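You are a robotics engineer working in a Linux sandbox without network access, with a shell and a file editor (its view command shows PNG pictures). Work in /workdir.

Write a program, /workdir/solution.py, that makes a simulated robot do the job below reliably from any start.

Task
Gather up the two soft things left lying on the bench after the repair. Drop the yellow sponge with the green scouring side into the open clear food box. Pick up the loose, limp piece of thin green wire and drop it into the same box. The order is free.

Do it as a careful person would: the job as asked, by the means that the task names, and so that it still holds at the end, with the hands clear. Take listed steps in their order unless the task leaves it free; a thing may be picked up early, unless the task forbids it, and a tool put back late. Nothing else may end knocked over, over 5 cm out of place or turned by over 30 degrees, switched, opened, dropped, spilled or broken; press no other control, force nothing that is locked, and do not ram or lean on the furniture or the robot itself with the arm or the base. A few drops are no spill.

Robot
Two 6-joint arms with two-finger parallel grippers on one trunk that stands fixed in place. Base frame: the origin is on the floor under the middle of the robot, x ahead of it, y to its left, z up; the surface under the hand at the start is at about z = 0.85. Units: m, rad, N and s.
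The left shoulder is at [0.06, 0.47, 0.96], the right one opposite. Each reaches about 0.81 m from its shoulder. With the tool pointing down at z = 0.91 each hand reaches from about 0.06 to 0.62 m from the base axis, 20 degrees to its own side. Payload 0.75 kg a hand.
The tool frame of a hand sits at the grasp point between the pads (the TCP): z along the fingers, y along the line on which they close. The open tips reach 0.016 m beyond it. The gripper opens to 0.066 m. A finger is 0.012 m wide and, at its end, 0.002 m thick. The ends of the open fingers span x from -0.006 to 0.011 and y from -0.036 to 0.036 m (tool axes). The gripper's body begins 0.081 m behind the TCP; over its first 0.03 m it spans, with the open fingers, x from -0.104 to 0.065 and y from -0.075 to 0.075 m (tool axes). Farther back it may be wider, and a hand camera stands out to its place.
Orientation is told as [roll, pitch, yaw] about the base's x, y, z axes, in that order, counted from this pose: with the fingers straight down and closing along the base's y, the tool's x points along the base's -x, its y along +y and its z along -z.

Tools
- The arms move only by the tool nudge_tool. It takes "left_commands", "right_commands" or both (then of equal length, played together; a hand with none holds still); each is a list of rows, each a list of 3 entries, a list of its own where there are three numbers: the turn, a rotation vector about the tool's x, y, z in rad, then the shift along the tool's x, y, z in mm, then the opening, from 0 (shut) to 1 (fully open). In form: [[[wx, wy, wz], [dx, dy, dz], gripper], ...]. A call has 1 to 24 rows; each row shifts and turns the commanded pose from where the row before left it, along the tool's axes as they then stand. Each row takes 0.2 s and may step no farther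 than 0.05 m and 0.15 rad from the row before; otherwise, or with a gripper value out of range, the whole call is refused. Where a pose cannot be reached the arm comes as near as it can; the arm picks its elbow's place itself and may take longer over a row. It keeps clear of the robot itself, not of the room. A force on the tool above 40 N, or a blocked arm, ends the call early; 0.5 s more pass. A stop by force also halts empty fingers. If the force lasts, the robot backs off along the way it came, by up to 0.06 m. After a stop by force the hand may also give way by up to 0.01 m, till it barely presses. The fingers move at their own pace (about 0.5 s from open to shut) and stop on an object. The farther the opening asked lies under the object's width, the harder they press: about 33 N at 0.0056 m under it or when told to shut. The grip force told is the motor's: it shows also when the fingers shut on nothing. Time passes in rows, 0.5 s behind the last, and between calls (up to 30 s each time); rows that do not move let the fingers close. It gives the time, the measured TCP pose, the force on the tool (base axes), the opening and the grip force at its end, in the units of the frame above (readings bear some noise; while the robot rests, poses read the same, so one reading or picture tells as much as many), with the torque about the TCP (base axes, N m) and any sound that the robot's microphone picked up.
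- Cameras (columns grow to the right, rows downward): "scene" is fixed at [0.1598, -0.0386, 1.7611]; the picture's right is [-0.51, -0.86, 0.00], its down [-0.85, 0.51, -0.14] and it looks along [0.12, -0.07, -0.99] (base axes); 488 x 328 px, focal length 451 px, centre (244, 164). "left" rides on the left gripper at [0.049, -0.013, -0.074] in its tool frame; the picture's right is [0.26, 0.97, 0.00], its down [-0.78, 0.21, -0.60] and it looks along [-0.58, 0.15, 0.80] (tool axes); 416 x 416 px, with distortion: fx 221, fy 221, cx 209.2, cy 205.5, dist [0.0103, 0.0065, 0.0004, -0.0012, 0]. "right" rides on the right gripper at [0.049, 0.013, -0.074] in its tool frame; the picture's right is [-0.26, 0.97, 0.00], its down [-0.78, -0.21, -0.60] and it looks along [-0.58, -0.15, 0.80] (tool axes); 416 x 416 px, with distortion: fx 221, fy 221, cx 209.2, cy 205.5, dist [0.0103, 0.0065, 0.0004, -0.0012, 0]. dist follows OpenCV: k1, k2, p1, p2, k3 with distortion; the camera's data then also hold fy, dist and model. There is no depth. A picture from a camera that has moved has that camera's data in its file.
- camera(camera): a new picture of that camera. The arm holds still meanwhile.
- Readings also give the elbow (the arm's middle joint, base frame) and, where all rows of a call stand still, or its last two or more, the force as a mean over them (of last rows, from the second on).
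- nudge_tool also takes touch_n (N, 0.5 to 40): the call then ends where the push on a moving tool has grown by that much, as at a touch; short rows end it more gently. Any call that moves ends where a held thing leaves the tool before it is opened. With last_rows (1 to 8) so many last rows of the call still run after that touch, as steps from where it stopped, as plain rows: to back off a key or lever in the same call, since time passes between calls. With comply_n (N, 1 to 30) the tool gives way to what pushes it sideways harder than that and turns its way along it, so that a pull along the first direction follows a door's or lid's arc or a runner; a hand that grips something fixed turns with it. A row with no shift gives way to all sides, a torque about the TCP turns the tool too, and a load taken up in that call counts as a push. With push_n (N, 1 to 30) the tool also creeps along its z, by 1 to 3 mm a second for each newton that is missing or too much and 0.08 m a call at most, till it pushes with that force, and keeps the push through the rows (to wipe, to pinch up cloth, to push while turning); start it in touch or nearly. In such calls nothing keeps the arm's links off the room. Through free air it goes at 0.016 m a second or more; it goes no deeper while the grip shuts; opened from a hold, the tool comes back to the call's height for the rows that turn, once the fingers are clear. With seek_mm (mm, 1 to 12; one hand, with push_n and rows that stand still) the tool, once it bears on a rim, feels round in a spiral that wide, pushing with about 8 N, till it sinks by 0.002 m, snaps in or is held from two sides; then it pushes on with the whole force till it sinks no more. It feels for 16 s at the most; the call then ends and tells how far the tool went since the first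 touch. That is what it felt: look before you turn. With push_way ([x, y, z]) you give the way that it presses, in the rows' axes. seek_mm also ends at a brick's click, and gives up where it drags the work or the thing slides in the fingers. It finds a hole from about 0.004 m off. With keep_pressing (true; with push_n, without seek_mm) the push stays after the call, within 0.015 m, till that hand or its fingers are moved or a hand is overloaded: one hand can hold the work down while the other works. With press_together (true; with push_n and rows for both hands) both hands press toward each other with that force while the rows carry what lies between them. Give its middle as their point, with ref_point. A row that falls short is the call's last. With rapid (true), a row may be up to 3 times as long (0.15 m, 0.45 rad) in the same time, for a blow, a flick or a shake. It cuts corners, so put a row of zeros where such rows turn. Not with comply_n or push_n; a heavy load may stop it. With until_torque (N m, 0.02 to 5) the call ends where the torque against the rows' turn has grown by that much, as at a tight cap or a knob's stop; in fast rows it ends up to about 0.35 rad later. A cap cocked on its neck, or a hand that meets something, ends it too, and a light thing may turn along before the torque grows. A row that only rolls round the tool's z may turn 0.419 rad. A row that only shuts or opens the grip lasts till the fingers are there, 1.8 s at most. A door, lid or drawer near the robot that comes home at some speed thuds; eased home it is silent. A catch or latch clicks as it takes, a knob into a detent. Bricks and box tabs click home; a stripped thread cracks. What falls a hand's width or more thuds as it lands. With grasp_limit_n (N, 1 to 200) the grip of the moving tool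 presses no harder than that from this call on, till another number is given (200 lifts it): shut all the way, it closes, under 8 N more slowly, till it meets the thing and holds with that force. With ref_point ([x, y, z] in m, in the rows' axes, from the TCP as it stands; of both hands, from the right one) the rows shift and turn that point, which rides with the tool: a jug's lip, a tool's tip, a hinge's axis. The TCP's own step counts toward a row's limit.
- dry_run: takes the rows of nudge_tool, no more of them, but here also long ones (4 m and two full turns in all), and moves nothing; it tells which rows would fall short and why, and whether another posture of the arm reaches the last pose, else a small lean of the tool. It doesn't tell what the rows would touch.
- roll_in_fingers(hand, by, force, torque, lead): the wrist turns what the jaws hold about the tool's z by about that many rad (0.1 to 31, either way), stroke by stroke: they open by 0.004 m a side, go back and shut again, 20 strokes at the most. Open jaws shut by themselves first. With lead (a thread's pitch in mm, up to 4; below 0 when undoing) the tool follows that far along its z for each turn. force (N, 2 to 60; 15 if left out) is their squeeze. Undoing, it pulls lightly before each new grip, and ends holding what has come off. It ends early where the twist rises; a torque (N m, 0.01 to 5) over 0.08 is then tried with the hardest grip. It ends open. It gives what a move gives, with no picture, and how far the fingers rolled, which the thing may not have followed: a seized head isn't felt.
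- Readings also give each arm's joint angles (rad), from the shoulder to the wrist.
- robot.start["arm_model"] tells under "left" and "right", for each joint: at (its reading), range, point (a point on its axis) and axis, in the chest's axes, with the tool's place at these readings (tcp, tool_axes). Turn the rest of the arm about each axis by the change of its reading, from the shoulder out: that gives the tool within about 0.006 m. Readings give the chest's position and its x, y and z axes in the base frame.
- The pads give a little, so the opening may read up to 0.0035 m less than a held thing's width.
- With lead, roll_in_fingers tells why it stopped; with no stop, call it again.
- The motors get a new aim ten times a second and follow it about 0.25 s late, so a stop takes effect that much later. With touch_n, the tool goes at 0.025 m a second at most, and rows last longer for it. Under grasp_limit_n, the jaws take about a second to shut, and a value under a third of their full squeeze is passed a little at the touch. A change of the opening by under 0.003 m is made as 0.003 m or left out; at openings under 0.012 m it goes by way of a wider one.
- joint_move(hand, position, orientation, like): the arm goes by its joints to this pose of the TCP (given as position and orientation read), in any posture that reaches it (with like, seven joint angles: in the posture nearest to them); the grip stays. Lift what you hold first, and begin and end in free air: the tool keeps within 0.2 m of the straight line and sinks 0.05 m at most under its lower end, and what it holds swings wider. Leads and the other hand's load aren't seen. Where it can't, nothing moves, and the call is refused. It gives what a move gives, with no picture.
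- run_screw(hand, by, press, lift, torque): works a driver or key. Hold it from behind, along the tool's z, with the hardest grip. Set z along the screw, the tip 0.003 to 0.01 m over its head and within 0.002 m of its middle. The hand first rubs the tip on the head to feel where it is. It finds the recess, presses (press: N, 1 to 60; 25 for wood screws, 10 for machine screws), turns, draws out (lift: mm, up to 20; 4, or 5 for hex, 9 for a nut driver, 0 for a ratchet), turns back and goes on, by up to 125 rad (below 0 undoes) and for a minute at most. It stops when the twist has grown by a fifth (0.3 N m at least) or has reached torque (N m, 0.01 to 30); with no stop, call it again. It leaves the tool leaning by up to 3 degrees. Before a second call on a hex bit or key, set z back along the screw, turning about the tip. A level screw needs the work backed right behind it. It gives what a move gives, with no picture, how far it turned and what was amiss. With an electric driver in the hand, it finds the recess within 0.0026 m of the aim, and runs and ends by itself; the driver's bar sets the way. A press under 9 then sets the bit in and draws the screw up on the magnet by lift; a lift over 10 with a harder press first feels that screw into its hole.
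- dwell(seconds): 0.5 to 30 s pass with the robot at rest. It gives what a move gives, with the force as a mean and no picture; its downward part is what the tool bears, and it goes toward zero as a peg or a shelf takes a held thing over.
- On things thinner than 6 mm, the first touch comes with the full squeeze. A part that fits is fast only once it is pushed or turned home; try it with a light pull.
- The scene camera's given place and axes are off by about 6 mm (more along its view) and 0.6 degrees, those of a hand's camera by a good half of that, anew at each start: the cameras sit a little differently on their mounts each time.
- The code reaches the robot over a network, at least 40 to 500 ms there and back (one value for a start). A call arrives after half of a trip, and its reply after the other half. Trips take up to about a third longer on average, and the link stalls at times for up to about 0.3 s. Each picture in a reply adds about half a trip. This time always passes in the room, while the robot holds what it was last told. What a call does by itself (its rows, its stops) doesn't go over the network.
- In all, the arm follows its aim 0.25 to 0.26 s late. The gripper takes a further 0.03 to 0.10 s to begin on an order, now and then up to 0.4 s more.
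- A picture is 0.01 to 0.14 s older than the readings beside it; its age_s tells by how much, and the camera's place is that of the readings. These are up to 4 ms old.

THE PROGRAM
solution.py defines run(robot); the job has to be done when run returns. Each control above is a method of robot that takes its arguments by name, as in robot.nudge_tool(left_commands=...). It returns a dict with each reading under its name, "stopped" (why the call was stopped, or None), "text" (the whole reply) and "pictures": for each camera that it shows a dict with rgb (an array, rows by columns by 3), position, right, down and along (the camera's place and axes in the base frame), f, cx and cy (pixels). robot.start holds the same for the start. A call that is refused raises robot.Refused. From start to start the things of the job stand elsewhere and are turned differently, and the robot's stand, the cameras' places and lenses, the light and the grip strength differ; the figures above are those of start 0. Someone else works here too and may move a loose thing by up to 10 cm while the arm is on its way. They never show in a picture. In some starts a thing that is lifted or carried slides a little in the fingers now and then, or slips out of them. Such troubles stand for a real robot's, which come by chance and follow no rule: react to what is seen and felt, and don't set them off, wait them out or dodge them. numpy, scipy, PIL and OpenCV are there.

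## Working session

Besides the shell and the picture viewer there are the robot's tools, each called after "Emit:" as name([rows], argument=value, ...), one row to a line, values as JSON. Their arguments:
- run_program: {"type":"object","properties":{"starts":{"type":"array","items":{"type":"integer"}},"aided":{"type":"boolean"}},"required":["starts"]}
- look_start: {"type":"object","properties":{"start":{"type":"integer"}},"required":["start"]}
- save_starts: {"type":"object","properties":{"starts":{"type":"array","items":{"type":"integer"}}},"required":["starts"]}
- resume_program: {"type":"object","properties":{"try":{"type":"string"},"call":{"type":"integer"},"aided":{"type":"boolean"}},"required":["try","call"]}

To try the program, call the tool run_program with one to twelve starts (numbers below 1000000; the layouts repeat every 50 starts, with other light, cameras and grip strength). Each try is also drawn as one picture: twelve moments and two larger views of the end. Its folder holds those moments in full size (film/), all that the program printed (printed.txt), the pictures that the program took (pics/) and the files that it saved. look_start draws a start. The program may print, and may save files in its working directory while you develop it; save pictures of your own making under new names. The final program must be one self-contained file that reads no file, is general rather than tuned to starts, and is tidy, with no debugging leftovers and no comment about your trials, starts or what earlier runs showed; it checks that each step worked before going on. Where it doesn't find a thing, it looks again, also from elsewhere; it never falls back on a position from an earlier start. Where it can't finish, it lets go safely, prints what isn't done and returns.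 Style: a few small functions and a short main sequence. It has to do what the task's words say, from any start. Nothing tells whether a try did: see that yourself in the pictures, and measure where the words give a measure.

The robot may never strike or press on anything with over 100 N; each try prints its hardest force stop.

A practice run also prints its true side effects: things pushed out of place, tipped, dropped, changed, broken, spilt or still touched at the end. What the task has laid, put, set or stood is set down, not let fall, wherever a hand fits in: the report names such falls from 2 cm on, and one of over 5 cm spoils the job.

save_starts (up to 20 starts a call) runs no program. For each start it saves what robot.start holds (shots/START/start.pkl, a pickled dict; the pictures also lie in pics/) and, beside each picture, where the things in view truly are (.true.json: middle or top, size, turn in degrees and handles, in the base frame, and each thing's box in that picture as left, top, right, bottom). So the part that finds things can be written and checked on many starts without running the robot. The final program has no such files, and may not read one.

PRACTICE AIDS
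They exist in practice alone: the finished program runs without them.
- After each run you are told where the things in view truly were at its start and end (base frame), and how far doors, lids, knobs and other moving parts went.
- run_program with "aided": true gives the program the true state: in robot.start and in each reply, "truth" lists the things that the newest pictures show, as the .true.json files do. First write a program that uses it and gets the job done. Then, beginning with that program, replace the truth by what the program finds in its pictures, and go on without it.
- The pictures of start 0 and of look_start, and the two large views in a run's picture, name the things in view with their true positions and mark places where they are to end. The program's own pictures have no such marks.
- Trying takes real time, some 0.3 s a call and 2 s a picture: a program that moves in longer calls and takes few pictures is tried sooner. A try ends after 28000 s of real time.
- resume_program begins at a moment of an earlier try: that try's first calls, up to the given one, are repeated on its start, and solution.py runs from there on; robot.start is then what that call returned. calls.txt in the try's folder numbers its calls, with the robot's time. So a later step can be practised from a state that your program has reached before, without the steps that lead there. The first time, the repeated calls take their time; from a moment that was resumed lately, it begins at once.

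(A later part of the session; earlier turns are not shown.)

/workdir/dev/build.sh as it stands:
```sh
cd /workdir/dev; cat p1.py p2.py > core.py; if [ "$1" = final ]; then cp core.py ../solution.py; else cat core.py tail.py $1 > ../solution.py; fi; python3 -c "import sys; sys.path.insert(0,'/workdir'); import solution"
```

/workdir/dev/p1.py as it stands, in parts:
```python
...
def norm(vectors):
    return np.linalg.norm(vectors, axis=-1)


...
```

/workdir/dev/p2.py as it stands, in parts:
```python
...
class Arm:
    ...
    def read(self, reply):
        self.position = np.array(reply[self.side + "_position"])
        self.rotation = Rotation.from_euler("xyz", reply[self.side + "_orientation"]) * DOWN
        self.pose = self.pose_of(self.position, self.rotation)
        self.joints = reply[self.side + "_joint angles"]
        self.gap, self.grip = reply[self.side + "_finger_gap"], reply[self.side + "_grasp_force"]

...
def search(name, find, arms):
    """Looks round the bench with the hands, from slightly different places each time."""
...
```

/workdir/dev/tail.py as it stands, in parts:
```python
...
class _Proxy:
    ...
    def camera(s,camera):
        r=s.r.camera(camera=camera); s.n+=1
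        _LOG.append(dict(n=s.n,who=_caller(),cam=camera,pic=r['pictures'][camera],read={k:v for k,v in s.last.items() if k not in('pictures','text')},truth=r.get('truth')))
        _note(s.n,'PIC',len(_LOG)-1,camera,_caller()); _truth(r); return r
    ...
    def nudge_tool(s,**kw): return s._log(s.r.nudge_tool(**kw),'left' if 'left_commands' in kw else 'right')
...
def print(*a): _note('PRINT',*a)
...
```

```bash
cd /workdir; cp solution.py dev/solution_053.py; cd dev; sh build.sh; cat summ.py; cat pics.py; cat chk.py; cat x8.py
```

```text
import sys,glob,re,numpy as np
for d in sorted(glob.glob(f'/workdir/runs/{sys.argv[1]}*'),key=lambda d:(d.split('/')[-1][:3],int(d.split('start')[-1]))):
    try: L=open(d+'/notes.txt').read().split('\n')
    except Exception: print(d,'no notes'); continue
    ev=[]; T={}; t=''
    for l in L:
        m=re.match(r'\d+ t([\d.]+) ',l)
        if m: t=m.group(1)
        m=re.match(r'\s+TRUE (\w+ ?\w*) \(([^)]*)\)(.*)',l)
        if m: T[m.group(1).strip()]=(np.array(eval(m.group(2))),m.group(3).split())
        if l.startswith('PRINT'): ev.append(f'[{t}] '+l[6:].replace('Starting over: ','')[:70])
        if 'Traceback' in l: ev.append('CRASH '+[x for x in L if x][-1][:100])
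        if 'PIC' in l and 'edge_caught' in l: ev.append('e')
        if 'PIC' in l and 'deliver' in l: ev.append('g')
        if 'work_on_bench<empty' in l: ev.append(f'[{t}] strip')
        if 'return_to_pick' in l: ev.append('back')
        if 'PIC' in l and 'search' in l: ev.append('s')
        if 'set_opening<set_down' in l: ev.append(f'[{t}] relay')
        if re.match(r'\s+(wire|sponge)_is_in True',l): ev.append(l.split()[0][0].upper()+'in')
        if 'is_loaded' in l and re.search(r'gap 0.0[1-5]\d* (0\.[6-9]|[1-9])',l): ev.append('JAM')
        if 'PIC' in l and 'locate_box' in l: ev.append('confirm')
        if 'thud' in l: ev.append('thud')
    out=''
    if len(T)==3:
        b,x=T['food box']; a=np.radians(float(x[0])); Rm=np.array([[np.cos(a),np.sin(a),0],[-np.sin(a),np.cos(a),0],[0,0,1]])
        out=' '.join(f"{k[0]}{np.round(Rm@(T[k][0]-[b[0],b[1],.85])*1000).astype(int).tolist()}" for k in ('green wire','sponge'))
    print(d.split('/')[-1],f't={t}',out,'|',' '.join(ev))
import sys; from common import *
run=sys.argv[1]; log=pickle.load(open(glob.glob(f'/workdir/runs/{run}')[0]+'/log.pkl','rb'))
idx=[int(a) for a in sys.argv[2].split(',')] if len(sys.argv)>2 else range(len(log)); k=float(sys.argv[3]) if len(sys.argv)>3 else 0.6
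ims=[label(cv2.resize(log[i]['pic']['rgb'],None,fx=k*416/log[i]['pic']['rgb'].shape[1],fy=k*416/log[i]['pic']['rgb'].shape[1],interpolation=cv2.INTER_AREA),f"{i} {log[i]['who'][:12]}") for i in idx]
save('a.png',grid(ims,min(len(ims),int(1500/416/k))))
import sys; from common import *
ims=[]
runs=sorted(glob.glob(f'/workdir/runs/{sys.argv[1]}_*'),key=lambda d:int(d.split('start')[-1]))
import core as S
def pic(p):
    j=json.load(open(p[:-4]+'.json')); j['rgb']=cv2.imread(p)[...,::-1]; return j
for d in runs:
    P=sorted(glob.glob(d+'/pics/*.png'))
    hand=[p for p in P if 'scene' not in p]; sc=[p for p in P if 'scene' in p]
    last=pic(sc[-1]); v=S.View(last); b=S.find_box(v,least_score=0)
    c=np.round(v.pixels(b.top[None]-[0,0,.03])[0]).astype(int)+60
    def crop(p): return cv2.resize(np.pad(pic(p)['rgb'],((60,60),(60,60),(0,0)))[c[1]-55:c[1]+55,c[0]-55:c[0]+55],(220,220),interpolation=cv2.INTER_CUBIC)
    # the last scene picture with the sponge still outside the box, and no hand over it
    before=None
    for p in sc[-2:0:-1]:
        w=S.View(pic(p)); sp=S.find_sponge(w)
        if sp is not None and S.beyond_rim(b,sp.top)>0.01 and (crop(p).max(-1)<90).mean()<0.45: before=p; break
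    im=cv2.resize(cv2.imread(hand[-1])[...,::-1][10:290,70:350],(220,220),interpolation=cv2.INTER_AREA)
    ims.append(label(np.hstack([crop(before or sc[1]),crop(sc[-1]),im]),d.split('start')[1]))
    t=open(d+'/printed.txt').read().strip().replace('Starting over: ','').replace('\n',' | ')
    print(d.split('/')[-1],len(sc)-1,'scene pics',t)
save('a.png',grid(ims,2))
_MODE=['']
_rb,_fw,_fs,_run0=refine_box,find_wire,find_sponge,_run
def refine_box(view,box):
    b=_rb(view,box)
    if not view.on_hand and _MODE[0]=='nobox': return b._replace(score=0)
    if not view.on_hand and _MODE[0]=='faint': return b._replace(score=0.45*b.score)
    return b
def find_wire(view,*a): return None if not view.on_hand and _MODE[0]=='nowire' else _fw(view,*a)
def find_sponge(view,*a): return None if not view.on_hand and _MODE[0]=='nosponge' else _fs(view,*a)
def _run(robot):
    _MODE[0]=['nobox','faint','nowire','nosponge','nobox'][int(round(abs(robot.start['left_position'][0])*1e4))%5]
    print('MODE',_MODE[0])
    _run0(robot)
```

Emit:
run_program(starts=[7025,7075], aided=true)

```text
start 7025: the program ran to its end; ended at 99 s after 72 calls; force stops 0; side effects: none; picture: runs/054_start7025/film.png
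truly, at the start (base frame, m): sponge middle [0.392, -0.321, 0.866]; food box middle [0.514, 0.012, 0.88], turned -179.0 degrees; green wire middle [0.563, -0.168, 0.851]
truly, at the end (base frame, m): sponge middle [0.523, 0.011, 0.872]; food box middle [0.514, 0.012, 0.88], turned -179.0 degrees; throttle slider middle [0.637, -0.542, 0.892], slid to -0.0 (shut 0.0, open 0.04)
truly, parts that move: front left wheel turns from 0 (shut) to 360 (open) degrees: -0 at the start, -0 to -0 on the way, -0 at the end; suspension arm turns from 0 (shut) to 7 (open) degrees: -0 at the start, -0 to -0 on the way, -0 at the end; suspension arm turns from 0 (shut) to 7 (open) degrees: -0 at the start, -0 to -0 on the way, -0 at the end; servo lead turns from 0 (shut) to 50 (open) degrees: -0 at the start, -0 to -0 on the way, -0 at the end; servo lead turns from 0 (shut) to 50 (open) degrees: 0 at the start, 0 to 0 on the way, 0 at the end; steering knuckle turns from 0 (shut) to 16 (open) degrees: 0 at the start, 0 to 0 on the way, 0 at the end; front right wheel turns from 0 (shut) to 360 (open) degrees: 0 at the start, 0 to 0 on the way, 0 at the end; pickup wheel turns from 0 (shut) to 360 (open) degrees: -0 at the start, -0 to -0 on the way, -0 at the end

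start 7075: the program ran to its end; ended at 101 s after 77 calls; force stops 0; side effects: none; picture: runs/054_start7075/film.png
truly, at the start (base frame, m): sponge middle [0.392, -0.321, 0.866]; food box middle [0.514, 0.012, 0.88], turned -179.0 degrees; green wire middle [0.563, -0.168, 0.851]
truly, at the end (base frame, m): sponge middle [0.441, 0.005, 0.872]; food box middle [0.439, 0.005, 0.88], turned -179.0 degrees
truly, parts that move: front left wheel turns from 0 (shut) to 360 (open) degrees: -0 at the start, -0 to -0 on the way, -0 at the end; suspension arm turns from 0 (shut) to 7 (open) degrees: -0 at the start, -0 to -0 on the way, -0 at the end; servo lead turns from 0 (shut) to 50 (open) degrees: -0 at the start, -0 to -0 on the way, -0 at the end; servo lead turns from 0 (shut) to 50 (open) degrees: 0 at the start, 0 to 0 on the way, 0 at the end; steering knuckle turns from 0 (shut) to 16 (open) degrees: 0 at the start, 0 to 0 on the way, 0 at the end; front right wheel turns from 0 (shut) to 360 (open) degrees: 0 at the start, 0 to 0 on the way, 0 at the end; pickup wheel turns from 0 (shut) to 360 (open) degrees: -0 at the start, -0 to -0 on the way, -0 at the end; servo lead turns from 0 (shut) to 50 (open) degrees: -0 at the start, -0 to -0 on the way, -0 at the end
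```

```bash
cd /workdir; python3 dev/summ.py 054; sed -n 1,75p runs/054_start7025/notes.txt | cut -c1-190
```

```text
054_start7025 t=98.6 g[-5, -11, 5] s[-9, 1, 22] | g Win e g Sin
054_start7075 t=100.5 g[-5, -12, 5] s[-2, 0, 22] | g g g Win e g Sin
      TRUE sponge (0.392, -0.321, 0.866) 0.882
      TRUE food box (0.514, 0.012, 0.88) -179.0 0
      TRUE green wire (0.563, -0.168, 0.851) 0.851
1 t3.0 r park<clear_away [ 240.9 -556.3 1098.4] [ 1  0 17] Fz -8.3 gap 0.066 0.1  
2 t3.9 r park<clear_away [ 239.6 -560.  1098.2] [ 1  0 17] Fz 1.5 gap 0.066 0.0  
3 t7.0 l park<clear_away [ 236.6  560.  1094.7] [ -1  -1 -17] Fz 0.3 gap 0.066 0.0  
4 t7.9 l park<clear_away [ 238.5  559.7 1096.1] [  0   0 -17] Fz -10.0 gap 0.066 0.1  
5 PIC 0 scene look_from_above
     find_box top[513   5 908] yaw0.3 tilt[0. 0.] h60 s1.00
     find_wire n69 mid[ 563 -171  850] span110
6 t13.5 r look_at<inspect [457.3 -28.4 998.3] [ 14 -14   1] Fz -8.3 gap 0.066 0.0  
7 PIC 1 right look_at<inspect
     find_box top[519   6 911] yaw182.1 tilt[-1.4 -3.4] h60 s0.83
8 t16.4 r look_at<examine_wire [ 522.9 -195.7  976.2] [ 0 -3 42] Fz -8.1 gap 0.066 0.1  
9 PIC 2 right look_at<examine_wire
     find_wire n182 mid[ 559 -166  850] span114
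10 t18.2 r pick_wire<fetch [ 552.8 -163.5  904.3] [ 0 -6 43] Fz -2.2 gap 0.0161 0.0  
11 PIC 3 right pick_wire<fetch
     follow_wire [ 558.4 -164.   850. ]
12 t19.5 r close_in<pick_wire [ 560.9 -161.7  892.6] [-1 -8 43] Fz 6.0 gap 0.0161 0.0  
13 t20.6 r close_in<pick_wire [ 558.5 -163.3  880.6] [-1 -8 43] Fz 4.3 gap 0.0161 0.1  
14 PIC 4 right pick_wire<fetch
     follow_wire [ 558.8 -165.6  850. ]
15 t21.7 r close_in<pick_wire [ 558.4 -164.6  879.1] [-1 -7 43] Fz 5.0 gap 0.0161 0.0  
16 t24.1 r work_on_bench<pick_wire [ 559.  -164.6  868. ] [-1 -7 43] Fz 12.1 gap 0.0161 0.1  
17 t26.2 r set_opening<work_on_bench [ 557.1 -161.9  867.7] [-1 -7 43] Fz 7.4 gap 0.0042 0.1  
      TRUE green wire (0.562, -0.166, 0.851) 0.851
18 t27.2 r set_opening<pick_wire [ 556.8 -161.6  867.7] [-1 -7 43] Fz 6.9 gap 0.0004 21.5  
      TRUE green wire (0.558, -0.163, 0.852) 0.857
19 t29.7 r rise<pick_wire [ 558.3 -164.4  970.5] [ -2 -12  43] Fz -9.2 gap 0.0004 21.7  
      TRUE green wire (0.562, -0.165, 0.952) 0.957
20 PIC 5 right at_tips<pick_wire
     at_tips [ True  True]
     refine_box top[513   5 908] yaw0.3 tilt[0. 0.] h60 s1.00
21 t33.8 r carry<deliver [504.    6.7 998.5] [ 15 -35  -4] Fz -3.2 gap 0.0 15.9  
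      TRUE green wire (0.513, 0.02, 0.976) 0.993
22 PIC 6 scene look_from_above<deliver
      TRUE green wire (0.513, 0.019, 0.976) 0.993
     refine_box top[512   4 909] yaw0.4 tilt[-0. -0.] h60 s0.38
23 t35.3 r close_in<drop_in [505.3  13.1 973.4] [ 17 -35  -5] Fz 6.8 gap 0.0 16.1  
      TRUE green wire (0.514, 0.026, 0.951) 0.968
24 t36.2 r close_in<drop_in [505.6  10.5 963.5] [ 16 -35  -5] Fz -1.0 gap 0.0 15.8  
      TRUE green wire (0.514, 0.025, 0.941) 0.958
25 t37.0 r close_in<drop_in [505.4  12.4 963. ] [ 17 -35  -5] Fz 6.9 gap 0.0 16.5  
      TRUE green wire (0.514, 0.026, 0.94) 0.958
26 t38.5 r close_in<drop_in [504.1  10.6 926.3] [ 17 -35  -5] Fz 5.9 gap 0.0 16.2  
      TRUE green wire (0.512, 0.024, 0.903) 0.921
27 t39.5 r close_in<drop_in [506.8  10.5 916.5] [ 16 -36  -5] Fz 6.8 gap 0.0 16.2  
      TRUE green wire (0.514, 0.026, 0.894) 0.913
28 t40.4 r close_in<drop_in [505.3  10.9 911.5] [ 16 -36  -5] Fz 5.8 gap 0.0 15.9  
      TRUE green wire (0.512, 0.029, 0.89) 0.908
29 t42.1 r set_opening<drop_in [505.6  10.8 911.3] [ 17 -36  -5] Fz 0.2 gap 0.0161 0.1  
      TRUE green wire (0.524, 0.022, 0.855) 0.856
30 t43.8 r rise<empty_hand [505.6  12.1 974. ] [ 14 -34  -4] Fz -7.5 gap 0.0161 0.0  
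31 PIC 7 right at_tips<wire_clings
     at_tips [False False]
32 t45.7 r look_at<inspect [460.4 -23.6 987.1] [ 12 -13   1] Fz -5.0 gap 0.066 0.0  
33 PIC 8 right look_at<inspect
     find_box top[520   7 911] yaw2.4 tilt[-0.9 -3.5] h60 s0.73
     wire_is_in True
34 t50.0 r park<clear_away [ 240.3 -559.9 1106.1] [ 1  1 17] Fz -10.6 gap 0.066 0.2  
35 t50.9 r park<clear_away [ 242.  -561.4 1097.1] [ 1  1 17] Fz 8.2 gap 0.066 0.1  
36 PIC 9 scene look_from_above
     find_box top[513   5 908] yaw0.4 tilt[0. 0.] h60 s1.00
     find_wire None
     find_sponge top[ 390 -327  881] yaw161.6 tilt[0. 0.] h32 s0.98
37 t56.6 r look_at<inspect [461.6 -27.4 999.6] [ 14 -14   1] Fz -8.1 gap 0.066 0.0  
38 PIC 10 right look_at<inspect
     find_box top[519   6 911] yaw2.2 tilt[-1.2 -3.4] h60 s0.81
39 t60.1 r look_at<examine_sponge [ 362.3 -313.4 1000.3] [ -1   1 -18] Fz 0.9 gap 0.066 0.0  
40 PIC 11 right look_at<examine_sponge
     find_sponge top[ 387 -322  880] yaw162.5 tilt[-2.1 -0.9] h32 s0.95
41 t62.8 r straddle<pick_sponge [ 381.4 -324.4  940.3] [  6 -14 -18] Fz 0.2 gap 0.066 0.0  
42 PIC 12 right straddle<pick_sponge
     find_sponge top[ 392 -325  879] yaw161.8 tilt[-1.5 -2.1] h32 s0.92
```

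View /workdir/runs/053_start7025/film.png

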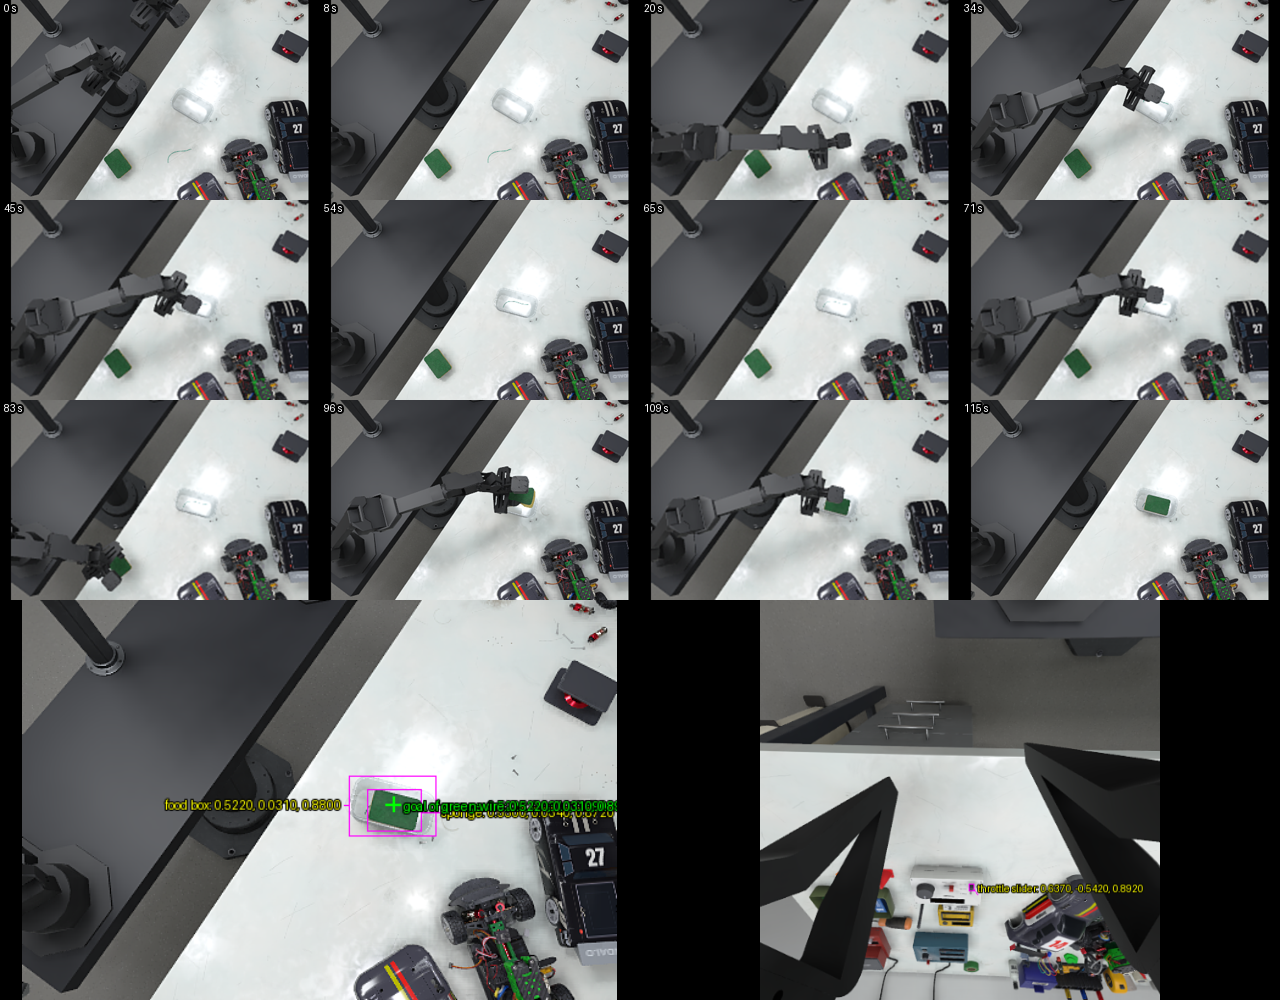

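```bash
cd /workdir; cat > solution.py <<'E'
import numpy as np
def run(robot):
    s=robot.start
    print(s['time_s'],s['right_position'],np.round(np.degrees(s['right_orientation']),1),s['right_ft_force'],s['right_finger_gap'],s['stopped'])
    for c in ('right','scene'):
        r=robot.camera(camera=c)
    for t in r.get('truth') or []:
        if t['name'] in('food box','green wire'): print(t['name'],t['centre'],t.get('yaw'),t.get('tilt'),t.get('top_z'))
E
```

```text
(no output)
```

Emit:
resume_program(try="053_start7025", call=27, aided=true)

```text
start 7025: the program ran to its end; ended at 40 s after 2 calls; force stops 0; side effects: green wire is still touched; picture: runs/055_start7025/film.png
truly, at the start (base frame, m): sponge middle [0.392, -0.321, 0.866]; food box middle [0.514, 0.012, 0.88], turned -179.0 degrees; green wire middle [0.563, -0.168, 0.851]
truly, at the end (base frame, m): sponge middle [0.392, -0.321, 0.866]; food box middle [0.514, 0.012, 0.88], turned -179.0 degrees; green wire middle [0.51, 0.02, 0.893]; front left wheel middle [0.737, -0.102, 0.88], turned to -0.0 degrees (shut 0.0, open 360.0); suspension arm middle [0.764, -0.079, 0.874], turned to -0.0 degrees (shut 0.0, open 7.0); suspension arm middle [0.805, -0.029, 0.874], turned to -0.0 degrees (shut 0.0, open 7.0); M3 by 12 screw middle [0.705, 0.249, 0.852], turned -15.0 degrees; steering knuckle middle [0.818, -0.003, 0.881], turned to 0.0 degrees (shut 0.0, open 16.0); M3 by 8 screw middle [0.686, 0.278, 0.852], turned 70.0 degrees; front right wheel middle [0.823, 0.002, 0.88], turned to 0.0 degrees (shut 0.0, open 360.0); pickup wheel middle [0.793, 0.156, 0.878], turned to -0.0 degrees (shut 0.0, open 360.0); servo lead middle [0.77, -0.163, 0.861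], turned to -0.0 degrees (shut 0.0, open 50.0); servo lead middle [0.785, -0.155, 0.888], turned to 0.0 degrees (shut 0.0, open 50.0); rally car chassis middle [0.853, -0.11, 0.911], turned -39.0 degrees; battery pack middle [0.873, -0.085, 0.871], turned 141.0 degrees; pickup wheel middle [0.889, 0.03, 0.878], turned to -0.0 degrees (shut 0.0, open 360.0)
truly, parts that move: front left wheel turns from 0 (shut) to 360 (open) degrees: -0 at the start, -0 to -0 on the way, -0 at the end; suspension arm turns from 0 (shut) to 7 (open) degrees: -0 at the start, -0 to -0 on the way, -0 at the end; suspension arm turns from 0 (shut) to 7 (open) degrees: -0 at the start, -0 to -0 on the way, -0 at the end; servo lead turns from 0 (shut) to 50 (open) degrees: -0 at the start, -0 to -0 on the way, -0 at the end; servo lead turns from 0 (shut) to 50 (open) degrees: 0 at the start, 0 to 0 on the way, 0 at the end; steering knuckle turns from 0 (shut) to 16 (open) degrees: 0 at the start, 0 to 0 on the way, 0 at the end; front right wheel turns from 0 (shut) to 360 (open) degrees: 0 at the start, 0 to 0 on the way, 0 at the end; pickup wheel turns from 0 (shut) to 360 (open) degrees: -0 at the start, -0 to -0 on the way, -0 at the end
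39.6 [0.5055, 0.0106, 0.9103] [ 17.3 -34.2  -5.2] [0.6, 0.9, 5.2] 0.0007 None
food box [0.514, 0.012, 0.88] -179.0 0 None
green wire [0.51, 0.02, 0.893] None None 0.921
```

Emit:
resume_program(try="053_start7025", call=29, aided=true)

```text
start 7025: the program ran to its end; ended at 44 s after 2 calls; force stops 0; side effects: none; picture: runs/056_start7025/film.png
truly, at the start (base frame, m): sponge middle [0.392, -0.321, 0.866]; food box middle [0.514, 0.012, 0.88], turned -179.0 degrees; green wire middle [0.563, -0.168, 0.851]
truly, at the end (base frame, m): sponge middle [0.392, -0.321, 0.866]; food box middle [0.522, 0.031, 0.88], turned -163.0 degrees; green wire middle [0.518, 0.042, 0.855]; M3 by 10 screw middle [0.613, 0.014, 0.852], turned 40.0 degrees; M3 by 8 screw middle [0.626, 0.032, 0.852], turned -70.0 degrees; front left wheel middle [0.737, -0.102, 0.88], turned to -0.0 degrees (shut 0.0, open 360.0); suspension arm middle [0.764, -0.079, 0.874], turned to -0.0 degrees (shut 0.0, open 7.0); suspension arm middle [0.805, -0.029, 0.874], turned to -0.0 degrees (shut 0.0, open 7.0); steering knuckle middle [0.818, -0.003, 0.881], turned to 0.0 degrees (shut 0.0, open 16.0); M3 by 12 screw middle [0.705, 0.249, 0.852], turned -15.0 degrees; front right wheel middle [0.823, 0.002, 0.88], turned to 0.0 degrees (shut 0.0, open 360.0); pickup wheel middle [0.793, 0.156, 0.878], turned to -0.0 degrees (shut 0.0, open 360.0); M3 by 8 screw middle [0.686, 0.278, 0.852], turned 70.0 degrees; rally car chassis middle [0.853, -0.11, 0.911], turned -39.0 degrees; pickup wheel middle [0.889, 0.03, 0.878], turned to -0.0 degrees (shut 0.0, open 360.0); battery pack middle [0.873, -0.085, 0.871], turned 141.0 degrees
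truly, parts that move: front left wheel turns from 0 (shut) to 360 (open) degrees: -0 at the start, -0 to -0 on the way, -0 at the end; suspension arm turns from 0 (shut) to 7 (open) degrees: -0 at the start, -0 to -0 on the way, -0 at the end; suspension arm turns from 0 (shut) to 7 (open) degrees: -0 at the start, -0 to -0 on the way, -0 at the end; steering knuckle turns from 0 (shut) to 16 (open) degrees: 0 at the start, 0 to 0 on the way, 0 at the end; front right wheel turns from 0 (shut) to 360 (open) degrees: 0 at the start, 0 to 0 on the way, 0 at the end; pickup wheel turns from 0 (shut) to 360 (open) degrees: -0 at the start, -0 to -0 on the way, -0 at the end; pickup wheel turns from 0 (shut) to 360 (open) degrees: -0 at the start, -0 to -0 on the way, -0 at the end
43.0 [0.5074, 0.0108, 0.974] [ 15.1 -33.3  -4.2] [-7.1, -9.1, -8.3] 0.0156 None
food box [0.522, 0.031, 0.88] -163.0 0 None
green wire [0.518, 0.042, 0.855] None None 0.856
```

Emit:
resume_program(try="053_start7025", call=28, aided=true)

```text
start 7025: the program ran to its end; ended at 42 s after 2 calls; force stops 0; side effects: none; picture: runs/057_start7025/film.png
truly, at the start (base frame, m): sponge middle [0.392, -0.321, 0.866]; food box middle [0.514, 0.012, 0.88], turned -179.0 degrees; green wire middle [0.563, -0.168, 0.851]
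truly, at the end (base frame, m): sponge middle [0.392, -0.321, 0.866]; food box middle [0.522, 0.031, 0.88], turned -163.0 degrees; green wire middle [0.518, 0.042, 0.855]; M3 by 8 screw middle [0.626, 0.032, 0.852], turned -70.0 degrees; front left wheel middle [0.737, -0.102, 0.88], turned to -0.0 degrees (shut 0.0, open 360.0); suspension arm middle [0.764, -0.079, 0.874], turned to -0.0 degrees (shut 0.0, open 7.0); suspension arm middle [0.805, -0.029, 0.874], turned to -0.0 degrees (shut 0.0, open 7.0); M3 by 12 screw middle [0.705, 0.249, 0.852], turned -15.0 degrees; steering knuckle middle [0.818, -0.003, 0.881], turned to 0.0 degrees (shut 0.0, open 16.0); M3 by 8 screw middle [0.686, 0.278, 0.852], turned 70.0 degrees; front right wheel middle [0.823, 0.002, 0.88], turned to 0.0 degrees (shut 0.0, open 360.0); pickup wheel middle [0.793, 0.156, 0.878], turned to -0.0 degrees (shut 0.0, open 360.0); rally car chassis middle [0.853, -0.11, 0.911], turned -39.0 degrees; battery pack middle [0.873, -0.085, 0.871], turned 141.0 degrees; pickup wheel middle [0.889, 0.03, 0.878], turned to -0.0 degrees (shut 0.0, open 360.0); model pickup middle [0.886, 0.128, 0.892], turned -53.0 degrees
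truly, parts that move: front left wheel turns from 0 (shut) to 360 (open) degrees: -0 at the start, -0 to -0 on the way, -0 at the end; suspension arm turns from 0 (shut) to 7 (open) degrees: -0 at the start, -0 to -0 on the way, -0 at the end; suspension arm turns from 0 (shut) to 7 (open) degrees: -0 at the start, -0 to -0 on the way, -0 at the end; steering knuckle turns from 0 (shut) to 16 (open) degrees: 0 at the start, 0 to 0 on the way, 0 at the end; front right wheel turns from 0 (shut) to 360 (open) degrees: 0 at the start, 0 to 0 on the way, 0 at the end; pickup wheel turns from 0 (shut) to 360 (open) degrees: -0 at the start, -0 to -0 on the way, -0 at the end; pickup wheel turns from 0 (shut) to 360 (open) degrees: -0 at the start, -0 to -0 on the way, -0 at the end
41.3 [0.5063, 0.0106, 0.9107] [ 17.6 -34.5  -5.6] [6.7, 9.5, 2.8] 0.0156 None
food box [0.522, 0.031, 0.88] -163.0 0 None
green wire [0.518, 0.042, 0.855] None None 0.856
```

```bash
cd /workdir; ls runs | tail -4; python3 - <<'E'
import cv2,glob,numpy as np
ims=[]
for r in ('055','057','056'):
    d=glob.glob(f'runs/{r}_*')[0]
    ps=sorted(glob.glob(d+'/pics/*right.png')); print(ps)
    ims.append(cv2.imread(ps[-1]))
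cv2.imwrite('view/a.png',np.hstack(ims))
E
```

```text
054_start7075
055_start7025
056_start7025
057_start7025
['runs/055_start7025/pics/035_right.png']
['runs/057_start7025/pics/036_right.png']
['runs/056_start7025/pics/037_right.png']
```

View /workdir/view/a.png

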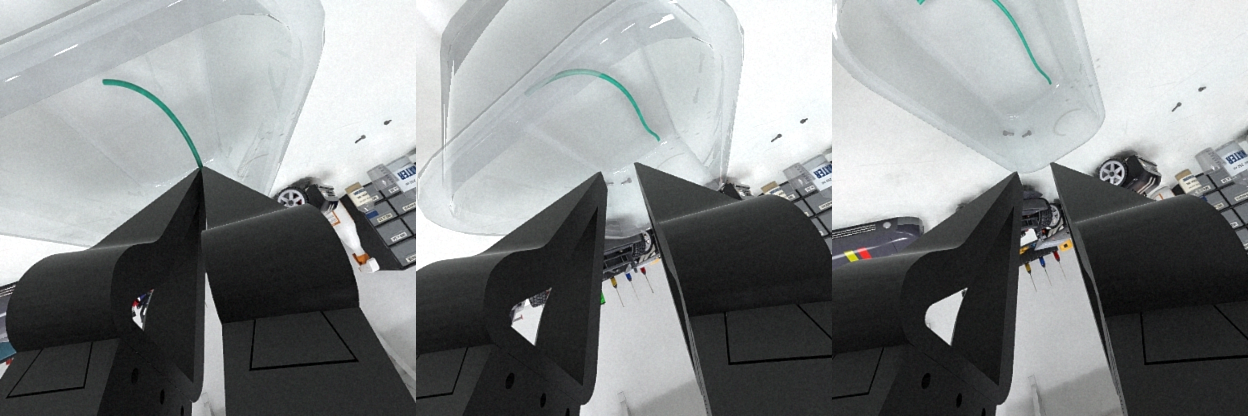

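```bash
cd /workdir; python3 - <<'E'
import glob,re,numpy as np
n=0;mv=[]
for f in sorted(glob.glob('runs/*/notes.txt')):
    if int(f.split('/')[1][:3])<25: continue
    L=open(f).read().split('\n'); box=None; last=''
    for l in L:
        if re.match(r'\d+ ',l):
            last=l
            if 'set_opening<drop_in' in l and re.search(r'gap 0.01[4-7]',l): n+=1
        m=re.match(r'\s+TRUE food box \(([^)]*)\) (\S+)',l)
        if m:
            b=np.array(eval(m.group(1))); y=float(m.group(2))
            if box is not None:
                d=np.linalg.norm(b-box[0])*1000; dy=(y-box[1]+180)%360-180
                if (d>2.5 or abs(dy)>1.5) and ('drop_in' in last or 'rise' in last): print(f.split('/')[1],np.round((b-box[0])*1000),dy,last[:110])
            box=(b,y)
print(n)
E
cat > solution.py <<'E'
import numpy as np
def run(robot):
    for op in (0.004,0.008,0.012,0.016):
        r=robot.nudge_tool(right_commands=[[[0,0,0],[0,0,0],op/0.066]])
        print(op,r['right_finger_gap'],r['right_grasp_force'])
        r=robot.camera(camera='right')
        for t in r.get('truth') or []:
            if t['name'] in('food box','green wire'): print('  ',t['name'],t['centre'],t.get('yaw'),t.get('tilt'),t.get('top_z'))
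E
```

```text
032_start17 [-1. -3.  0.] 1.0 51 t69.3 l set_opening<drop_in [387.5  70.3 928.8] [  0   2 -13] Fz -1.4 gap 0.0281 0.0  
033_start51 [-3. -3.  0.] -1.0 28 t40.2 r set_opening<drop_in [372.5 -45.6 924.2] [ -1   3 135] Fz 3.8 gap 0.0277 0.0  
033_start51 [-3. -3.  0.] 0.0 70 t96.7 r set_opening<drop_in [377.6 -30.5 922.6] [ -3   2 143] Fz 6.5 gap 0.0659 0.0  
033_start57 [-3.  1.  0.] 0.0 27 t37.6 r set_opening<drop_in [420.  -13.1 924.7] [ -1 -17  68] Fz -1.3 gap 0.0281 0.0  
033_start61 [-3.  0.  0.] -1.0 29 t35.7 r set_opening<drop_in [ 360.8 -116.5  917.1] [ 1  0 87] Fz 5.3 gap 0.028 0.1  
033_start62 [-4.  0. 66.] 1.0 104 t147.5 r rise<empty_hand [352.9 -15.7 984.4] [-1 -3 56] Fz -10.3 gap 0.0655 0.0  ['stops so far: 1, the ha
033_start62 [-6. -1. 75.] 1.0 114 t168.8 r rise<empty_hand [ 445.6 -279.8  979.1] [ 5  2 42] Fz -10.2 gap 0.0525 0.1  ['stops so far: 1, the
033_start62 [-7. -1. 79.] 1.0 123 t187.1 r rise<empty_hand [ 447.8 -277.9  979.8] [ 5  2 42] Fz -10.2 gap 0.051 0.0  ['stops so far: 1, the 
033_start62 [-6. -1. 79.] 1.0 132 t205.5 r rise<empty_hand [ 448.6 -278.3  979.4] [ 5  2 42] Fz -9.4 gap 0.0498 0.0  ['stops so far: 1, the 
033_start62 [-6. -1. 78.] 1.0 141 t223.8 r rise<empty_hand [ 448.  -277.9  978.3] [ 6  2 42] Fz -9.4 gap 0.0493 0.1  ['stops so far: 1, the 
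033_start62 [-7. -1. 81.] 1.0 150 t242.2 r rise<empty_hand [ 447.2 -278.   980.4] [ 5  2 42] Fz -10.0 gap 0.0488 0.1  ['stops so far: 1, the
033_start62 [-6. -1. 79.] 1.0 159 t260.4 r rise<empty_hand [ 447.6 -277.8  979.3] [ 5  2 42] Fz -10.1 gap 0.0493 0.1  ['stops so far: 1, the
033_start62 [-6.  0. 80.] 2.0 168 t278.7 r rise<empty_hand [ 447.8 -278.1  979.5] [ 6  2 42] Fz -9.5 gap 0.049 0.0  ['stops so far: 1, the h
033_start62 [-7. -1. 81.] 1.0 177 t297.1 r rise<empty_hand [ 446.3 -277.7  980. ] [ 5  2 42] Fz -9.9 gap 0.0493 0.1  ['stops so far: 1, the 
033_start62 [-7.  0. 80.] 0.0 186 t315.6 r rise<empty_hand [ 447.1 -277.8  978.9] [ 6  2 42] Fz -10.1 gap 0.049 0.0  ['stops so far: 1, the 
033_start62 [-7. -1. 80.] 1.0 195 t333.9 r rise<park [ 447.5 -277.4  978.6] [ 6  2 42] Fz -10.0 gap 0.049 0.1  ['stops so far: 1, the hardes
033_start62 [-4.  1. 82.] 1.0 224 t388.1 r rise<empty_hand [ 445.9 -278.1  980.6] [ 6  3 43] Fz -9.7 gap 0.0483 0.0  ['stops so far: 1, the 
033_start62 [-5.  0. 83.] 1.0 233 t406.5 r rise<empty_hand [ 445.8 -279.4  981. ] [ 6  3 42] Fz -9.8 gap 0.049 0.1  ['stops so far: 1, the h
033_start62 [-5.  1. 80.] 1.0 242 t424.8 r rise<empty_hand [ 445.3 -279.9  979.5] [ 6  3 42] Fz -9.3 gap 0.0495 0.0  ['stops so far: 1, the 
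033_start62 [-5.  0. 81.] 1.0 251 t443.1 r rise<empty_hand [ 445.9 -278.7  980.9] [ 6  3 42] Fz -10.5 gap 0.0493 0.0  ['stops so far: 1, the
033_start62 [-4.  0. 83.] 2.0 260 t461.3 r rise<park [ 445.3 -279.4  981.7] [ 6  3 42] Fz -10.2 gap 0.0493 0.0  ['stops so far: 1, the harde
033_start62 [-4.  0. 79.] 1.0 289 t515.9 r rise<empty_hand [ 446.9 -278.9  977.8] [ 6  3 42] Fz -10.2 gap 0.0488 0.0  ['stops so far: 1, the
033_start62 [-4.  0. 79.] 1.0 298 t534.1 r rise<empty_hand [ 446.  -280.1  978.8] [ 6  3 42] Fz -10.5 gap 0.049 0.1  ['stops so far: 1, the 
033_start62 [-4.  0. 79.] 1.0 307 t552.5 r rise<empty_hand [ 445.4 -279.3  979.3] [ 6  3 42] Fz -9.4 gap 0.0495 0.0  ['stops so far: 1, the 
033_start62 [-4.  0. 81.] 2.0 316 t570.7 r rise<empty_hand [ 445.2 -280.1  979.4] [ 6  3 42] Fz -9.8 gap 0.049 0.1  ['stops so far: 1, the h
033_start62 [-6.  0. 82.] 2.0 325 t589.1 r rise<park [ 446.  -278.9  980.7] [ 6  3 42] Fz -9.9 gap 0.049 0.0  ['stops so far: 1, the hardest
033_start62 [-4.  0. 79.] 2.0 354 t644.3 r rise<empty_hand [ 446.1 -278.9  978.7] [ 6  3 42] Fz -9.8 gap 0.0493 0.1  ['stops so far: 1, the 
033_start62 [-4.  0. 79.] 1.0 363 t662.7 r rise<empty_hand [ 447.3 -279.4  978.9] [ 6  3 42] Fz -9.8 gap 0.0493 0.0  ['stops so far: 1, the 
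033_start62 [-4.  1. 80.] 1.0 372 t681.1 r rise<empty_hand [ 446.2 -278.7  978.6] [ 6  3 42] Fz -10.2 gap 0.049 0.1  ['stops so far: 1, the 
033_start62 [-5.  0. 82.] 1.0 381 t699.4 r rise<empty_hand [ 445.  -279.5  981.5] [ 6  3 42] Fz -10.2 gap 0.049 0.0  ['stops so far: 1, the 
033_start62 [-5.  0. 80.] 2.0 390 t717.8 r rise<park [ 445.9 -279.8  979.1] [ 6  3 42] Fz -9.5 gap 0.049 0.0  ['stops so far: 1, the hardest
033_start62 [-4.  0. 79.] 2.0 419 t772.3 r rise<empty_hand [ 446.4 -279.   978.9] [ 6  3 42] Fz -10.3 gap 0.0495 0.1  ['stops so far: 1, the
033_start62 [-4.  0. 81.] 1.0 428 t790.6 r rise<empty_hand [ 446.2 -279.2  980.7] [ 6  3 42] Fz -10.0 gap 0.0498 0.0  ['stops so far: 1, the
033_start62 [-5.  0. 81.] 1.0 437 t809.4 r rise<empty_hand [ 444.1 -280.   979.1] [ 6  3 42] Fz -10.0 gap 0.049 0.1  ['stops so far: 1, the 
033_start62 [-5.  1. 79.] 1.0 446 t827.8 r rise<empty_hand [ 445.1 -279.1  977.6] [ 6  3 42] Fz -9.4 gap 0.0493 0.1  ['stops so far: 1, the 
033_start62 [-5.  0. 80.] 2.0 455 t846.2 r rise<park [ 444.9 -278.2  978. ] [ 6  3 42] Fz -9.4 gap 0.049 0.2  ['stops so far: 1, the hardest
033_start62 [-4.  0. 80.] 2.0 484 t900.4 r rise<empty_hand [ 447.  -279.   979.5] [ 6  3 42] Fz -10.8 gap 0.049 0.0  ['stops so far: 1, the 
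033_start62 [-4.  0. 80.] 1.0 493 t918.9 r rise<empty_hand [ 446.  -278.4  978.7] [ 6  3 42] Fz -10.2 gap 0.0493 0.0  ['stops so far: 1, the
033_start62 [-5.  1. 81.] 1.0 502 t937.3 r rise<empty_hand [ 445.  -279.2  980. ] [ 6  3 42] Fz -9.3 gap 0.0493 0.0  ['stops so far: 1, the 
033_start62 [-4.  0. 82.] 2.0 511 t955.6 r rise<empty_hand [ 445.6 -280.1  980.9] [ 6  3 42] Fz -9.8 gap 0.049 0.0  ['stops so far: 1, the h
033_start62 [-5.  0. 79.] 1.0 520 t974.0 r rise<park [ 446.1 -279.8  977.8] [ 6  3 42] Fz -9.8 gap 0.0495 0.0  ['stops so far: 1, the hardes
033_start62 [-4.  1. 81.] 1.0 549 t1028.4 r rise<empty_hand [ 446.4 -278.6  979.2] [ 6  3 42] Fz -9.8 gap 0.049 0.1  ['stops so far: 1, the 
033_start62 [-4.  0. 80.] 1.0 558 t1047.4 r rise<empty_hand [ 445.1 -279.2  979.8] [ 6  3 42] Fz -10.9 gap 0.0495 0.1  ['stops so far: 1, th
033_start62 [-5.  0. 78.] 1.0 567 t1066.2 r rise<empty_hand [ 445.5 -279.1  977.4] [ 6  3 42] Fz -10.3 gap 0.0493 0.0  ['stops so far: 1, th
033_start62 [-5.  0. 81.] 1.0 576 t1084.6 r rise<empty_hand [ 444.9 -279.   981. ] [ 6  3 42] Fz -9.7 gap 0.0495 0.0  ['stops so far: 1, the
033_start62 [-6.  1. 83.] 1.0 585 t1103.5 r rise<park [ 445.1 -279.1  981.2] [ 6  3 42] Fz -9.6 gap 0.0488 0.1  ['stops so far: 1, the harde
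033_start62 [-4.  0. 79.] 1.0 614 t1156.6 r rise<empty_hand [ 445.9 -279.4  979. ] [ 6  3 42] Fz -10.4 gap 0.049 0.1  ['stops so far: 1, the
033_start62 [-5.  1. 81.] 1.0 623 t1174.9 r rise<empty_hand [ 446.1 -278.8  979.7] [ 6  3 42] Fz -10.6 gap 0.049 0.1  ['stops so far: 1, the
033_start62 [-4.  0. 80.] 1.0 632 t1193.2 r rise<empty_hand [ 445.5 -279.7  979.7] [ 6  3 42] Fz -9.7 gap 0.049 0.0  ['stops so far: 1, the 
033_start62 [-4.  1. 81.] 1.0 641 t1211.5 r rise<empty_hand [ 444.9 -278.8  980.3] [ 6  3 42] Fz -11.1 gap 0.0498 0.0  ['stops so far: 1, th
033_start62 [-4.  0. 79.] 1.0 650 t1230.3 r rise<park [ 446.1 -279.5  977.9] [ 6  3 42] Fz -10.4 gap 0.0495 0.1  ['stops so far: 1, the hard
033_start62 [-5.  1. 82.] 0.0 679 t1283.1 r rise<empty_hand [ 445.8 -279.2  979.8] [ 6  3 42] Fz -8.7 gap 0.0488 0.0  ['stops so far: 1, the
033_start62 [-5.  1. 81.] 1.0 688 t1301.3 r rise<empty_hand [ 445.4 -279.1  980.1] [ 6  3 42] Fz -10.4 gap 0.0493 0.0  ['stops so far: 1, th
033_start62 [-4.  0. 81.] 1.0 697 t1319.6 r rise<empty_hand [ 446.2 -280.5  980.2] [ 6  3 42] Fz -10.4 gap 0.049 0.1  ['stops so far: 1, the
033_start62 [-4.  1. 82.] 1.0 706 t1338.4 r rise<empty_hand [ 445.9 -279.3  981. ] [ 6  3 42] Fz -9.5 gap 0.0495 0.1  ['stops so far: 1, the
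033_start62 [-4.  1. 80.] 1.0 715 t1356.7 r rise<park [ 445.2 -279.3  979.1] [ 6  3 42] Fz -9.7 gap 0.0495 0.1  ['stops so far: 1, the harde
033_start62 [-5.  0. 81.] 1.0 744 t1409.9 r rise<empty_hand [ 446.3 -278.6  979.3] [ 6  3 42] Fz -10.9 gap 0.0488 0.0  ['stops so far: 1, th
033_start62 [-5.  0. 81.] 1.0 753 t1428.1 r rise<empty_hand [ 445.5 -280.3  979.4] [ 6  3 42] Fz -10.0 gap 0.0493 0.0  ['stops so far: 1, th
033_start62 [-4.  0. 78.] 1.0 762 t1446.5 r rise<empty_hand [ 445.6 -278.8  977.4] [ 6  3 42] Fz -9.3 gap 0.0498 0.0  ['stops so far: 1, the
033_start62 [-4.  0. 82.] 2.0 771 t1465.4 r rise<empty_hand [ 446.1 -279.4  979.9] [ 6  3 42] Fz -10.2 gap 0.0488 0.0  ['stops so far: 1, th
033_start62 [-4.  0. 80.] 1.0 780 t1483.9 r rise<park [ 445.8 -279.4  977.9] [ 6  3 42] Fz -9.0 gap 0.049 0.0  ['stops so far: 1, the hardes
033_start62 [-4.  0. 83.] 1.0 809 t1537.2 r rise<empty_hand [ 445.3 -279.2  981.1] [ 6  3 42] Fz -9.7 gap 0.049 0.0  ['stops so far: 1, the 
033_start62 [-5.  0. 83.] 1.0 818 t1555.5 r rise<empty_hand [ 445.8 -278.7  981.9] [ 6  3 42] Fz -9.8 gap 0.0498 0.1  ['stops so far: 1, the
033_start62 [-4.  1. 80.] 1.0 827 t1574.4 r rise<empty_hand [ 445.9 -280.1  978.1] [ 6  3 42] Fz -9.9 gap 0.049 0.1  ['stops so far: 1, the 
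033_start62 [-5.  0. 80.] 1.0 836 t1592.9 r rise<empty_hand [ 445.5 -279.8  979. ] [ 6  3 42] Fz -10.1 gap 0.0495 0.0  ['stops so far: 1, th
033_start62 [-5.  0. 82.] 2.0 845 t1611.3 r rise<park [ 445.7 -279.4  980.4] [ 6  3 42] Fz -9.5 gap 0.049 0.0  ['stops so far: 1, the hardes
033_start64 [ 3. -4.  0.] 0.0 59 t92.7 r close_in<drop_in [379.4 -36.8 932.3] [ 3 -1 31] Fz 4.2 gap 0.0407 0.9  
033_start64 [-3.  4.  0.] -1.0 62 t97.3 r set_opening<drop_in [378.8 -35.9 923.6] [ 4 -1 31] Fz 1.2 gap 0.0659 0.0  
034_start62 [-5.  3.  0.] -5.0 34 t46.4 r set_opening<drop_in [337.2  -8.7 928.4] [-3 -5 50] Fz 5.0 gap 0.028 0.2  
041_start176 [ 2. -1.  2.] 0.0 63 t80.8 r set_opening<drop_in [414.9  12.3 919. ] [ -1 -19  57] Fz 7.5 gap 0.0644 0.1  
041_start176 [-3. -1. 49.] -1.0 64 t82.2 r rise<empty_hand [414.   11.1 968.2] [  0 -17  55] Fz -10.4 gap 0.0644 0.0  
041_start176 [-10.   1. -12.] -1.0 71 t92.6 r rise<empty_hand [ 376.6 -298.3  984.2] [ 7  1 84] Fz -10.6 gap 0.066 0.2  ['stops so far: 1, the ha
041_start184 [ 7. -5.  0.] -6.0 29 t46.6 r set_opening<drop_in [499.2 -22.  927.4] [  0 -27  47] Fz 2.8 gap 0.0278 0.0  
043_start167 [0. 3. 0.] 0.0 141 t197.9 l set_opening<drop_in [393.   97.5 924. ] [ -4  -9 -16] Fz 5.8 gap 0.0658 0.1  
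044_start173 [-2.  4.  0.] -4.0 30 t42.4 r set_opening<drop_in [453.4 -18.6 906.9] [  4 -23   7] Fz 2.1 gap 0.0281 0.1  
044_start178 [6. 1. 0.] 0.0 73 t113.4 r set_opening<drop_in [315.2  31.6 923.7] [ -2 -11 111] Fz 4.0 gap 0.0655 0.1  
044_start181 [  1. -12.   0.] 0.0 32 t45.1 r set_opening<drop_in [321.   -7.9 905.6] [ -2   2 119] Fz 1.6 gap 0.0279 0.2  
045_start201 [-5. -6.  0.] -1.0 29 t42.7 r set_opening<drop_in [370.4 -34.7 896.7] [ -3   7 137] Fz 5.6 gap 0.0161 0.1  
048_start301 [-3. -4.  0.] -1.0 95 t138.2 r set_opening<drop_in [376.9 -37.1 896.5] [ -3   4 137] Fz 4.4 gap 0.0152 0.0  
048_start304 [12.  4. 21.] -1.0 400 t700.5 l rise<pick_sponge [539.7  19.3 952.4] [ 27 -17 -98] Fz -9.3 gap 0.042 1.0  
39
```

Emit:
resume_program(try="053_start7025", call=27, aided=true)

```text
start 7025: the program ran to its end; ended at 48 s after 8 calls; force stops 0; side effects: none; picture: runs/058_start7025/film.png
truly, at the start (base frame, m): sponge middle [0.392, -0.321, 0.866]; food box middle [0.514, 0.012, 0.88], turned -179.0 degrees; green wire middle [0.563, -0.168, 0.851]
truly, at the end (base frame, m): sponge middle [0.392, -0.321, 0.866]; food box middle [0.522, 0.031, 0.88], turned -163.0 degrees; green wire middle [0.518, 0.042, 0.855]; M3 by 8 screw middle [0.626, 0.032, 0.852], turned -70.0 degrees; front left wheel middle [0.737, -0.102, 0.88], turned to -0.0 degrees (shut 0.0, open 360.0); suspension arm middle [0.764, -0.079, 0.874], turned to -0.0 degrees (shut 0.0, open 7.0); suspension arm middle [0.805, -0.029, 0.874], turned to -0.0 degrees (shut 0.0, open 7.0); M3 by 12 screw middle [0.705, 0.249, 0.852], turned -15.0 degrees; steering knuckle middle [0.818, -0.003, 0.881], turned to 0.0 degrees (shut 0.0, open 16.0); M3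 by 8 screw middle [0.686, 0.278, 0.852], turned 70.0 degrees; front right wheel middle [0.823, 0.002, 0.88], turned to 0.0 degrees (shut 0.0, open 360.0); pickup wheel middle [0.793, 0.156, 0.878], turned to -0.0 degrees (shut 0.0, open 360.0); rally car chassis middle [0.853, -0.11, 0.911], turned -39.0 degrees; battery pack middle [0.873, -0.085, 0.871], turned 141.0 degrees; pickup wheel middle [0.889, 0.03, 0.878], turned to -0.0 degrees (shut 0.0, open 360.0); model pickup middle [0.886, 0.128, 0.892], turned -53.0 degrees
truly, parts that move: front left wheel turns from 0 (shut) to 360 (open) degrees: -0 at the start, -0 to -0 on the way, -0 at the end; suspension arm turns from 0 (shut) to 7 (open) degrees: -0 at the start, -0 to -0 on the way, -0 at the end; suspension arm turns from 0 (shut) to 7 (open) degrees: -0 at the start, -0 to -0 on the way, -0 at the end; steering knuckle turns from 0 (shut) to 16 (open) degrees: 0 at the start, 0 to 0 on the way, 0 at the end; front right wheel turns from 0 (shut) to 360 (open) degrees: 0 at the start, 0 to 0 on the way, 0 at the end; pickup wheel turns from 0 (shut) to 360 (open) degrees: -0 at the start, -0 to -0 on the way, -0 at the end; pickup wheel turns from 0 (shut) to 360 (open) degrees: -0 at the start, -0 to -0 on the way, -0 at the end
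0.004 0.0033 0.0
   food box [0.522, 0.031, 0.88] -163.0 0 None
   green wire [0.518, 0.042, 0.855] None None 0.856
0.008 0.0084 0.1
   food box [0.522, 0.031, 0.88] -163.0 0 None
   green wire [0.518, 0.042, 0.855] None None 0.856
0.012 0.0123 0.1
   food box [0.522, 0.031, 0.88] -163.0 0 None
   green wire [0.518, 0.042, 0.855] None None 0.856
0.016 0.0165 0.1
   food box [0.522, 0.031, 0.88] -163.0 0 None
   green wire [0.518, 0.042, 0.855] None None 0.856
```

```bash
cd /workdir; cat > solution.py <<'E'
import numpy as np
def run(robot):
    def show(tag,r):
        print(tag,r['time_s'],r['right_finger_gap'],r['right_grasp_force'])
        r=robot.camera(camera='right')
        for t in r.get('truth') or []:
            if t['name'] in('food box','green wire'): print('  ',t['name'],t['centre'],t.get('yaw'),t.get('tilt'),t.get('top_z'))
    show('dwell',robot.dwell(seconds=3))
    for lim in (4,2,1):
        show(lim,robot.nudge_tool(right_commands=[[[0,0,0],[0,0,0],0]]*3,grasp_limit_n=lim))
    show('open',robot.nudge_tool(right_commands=[[[0,0,0],[0,0,0],0.016/0.066]]))
E
```

```text
(no output)
```

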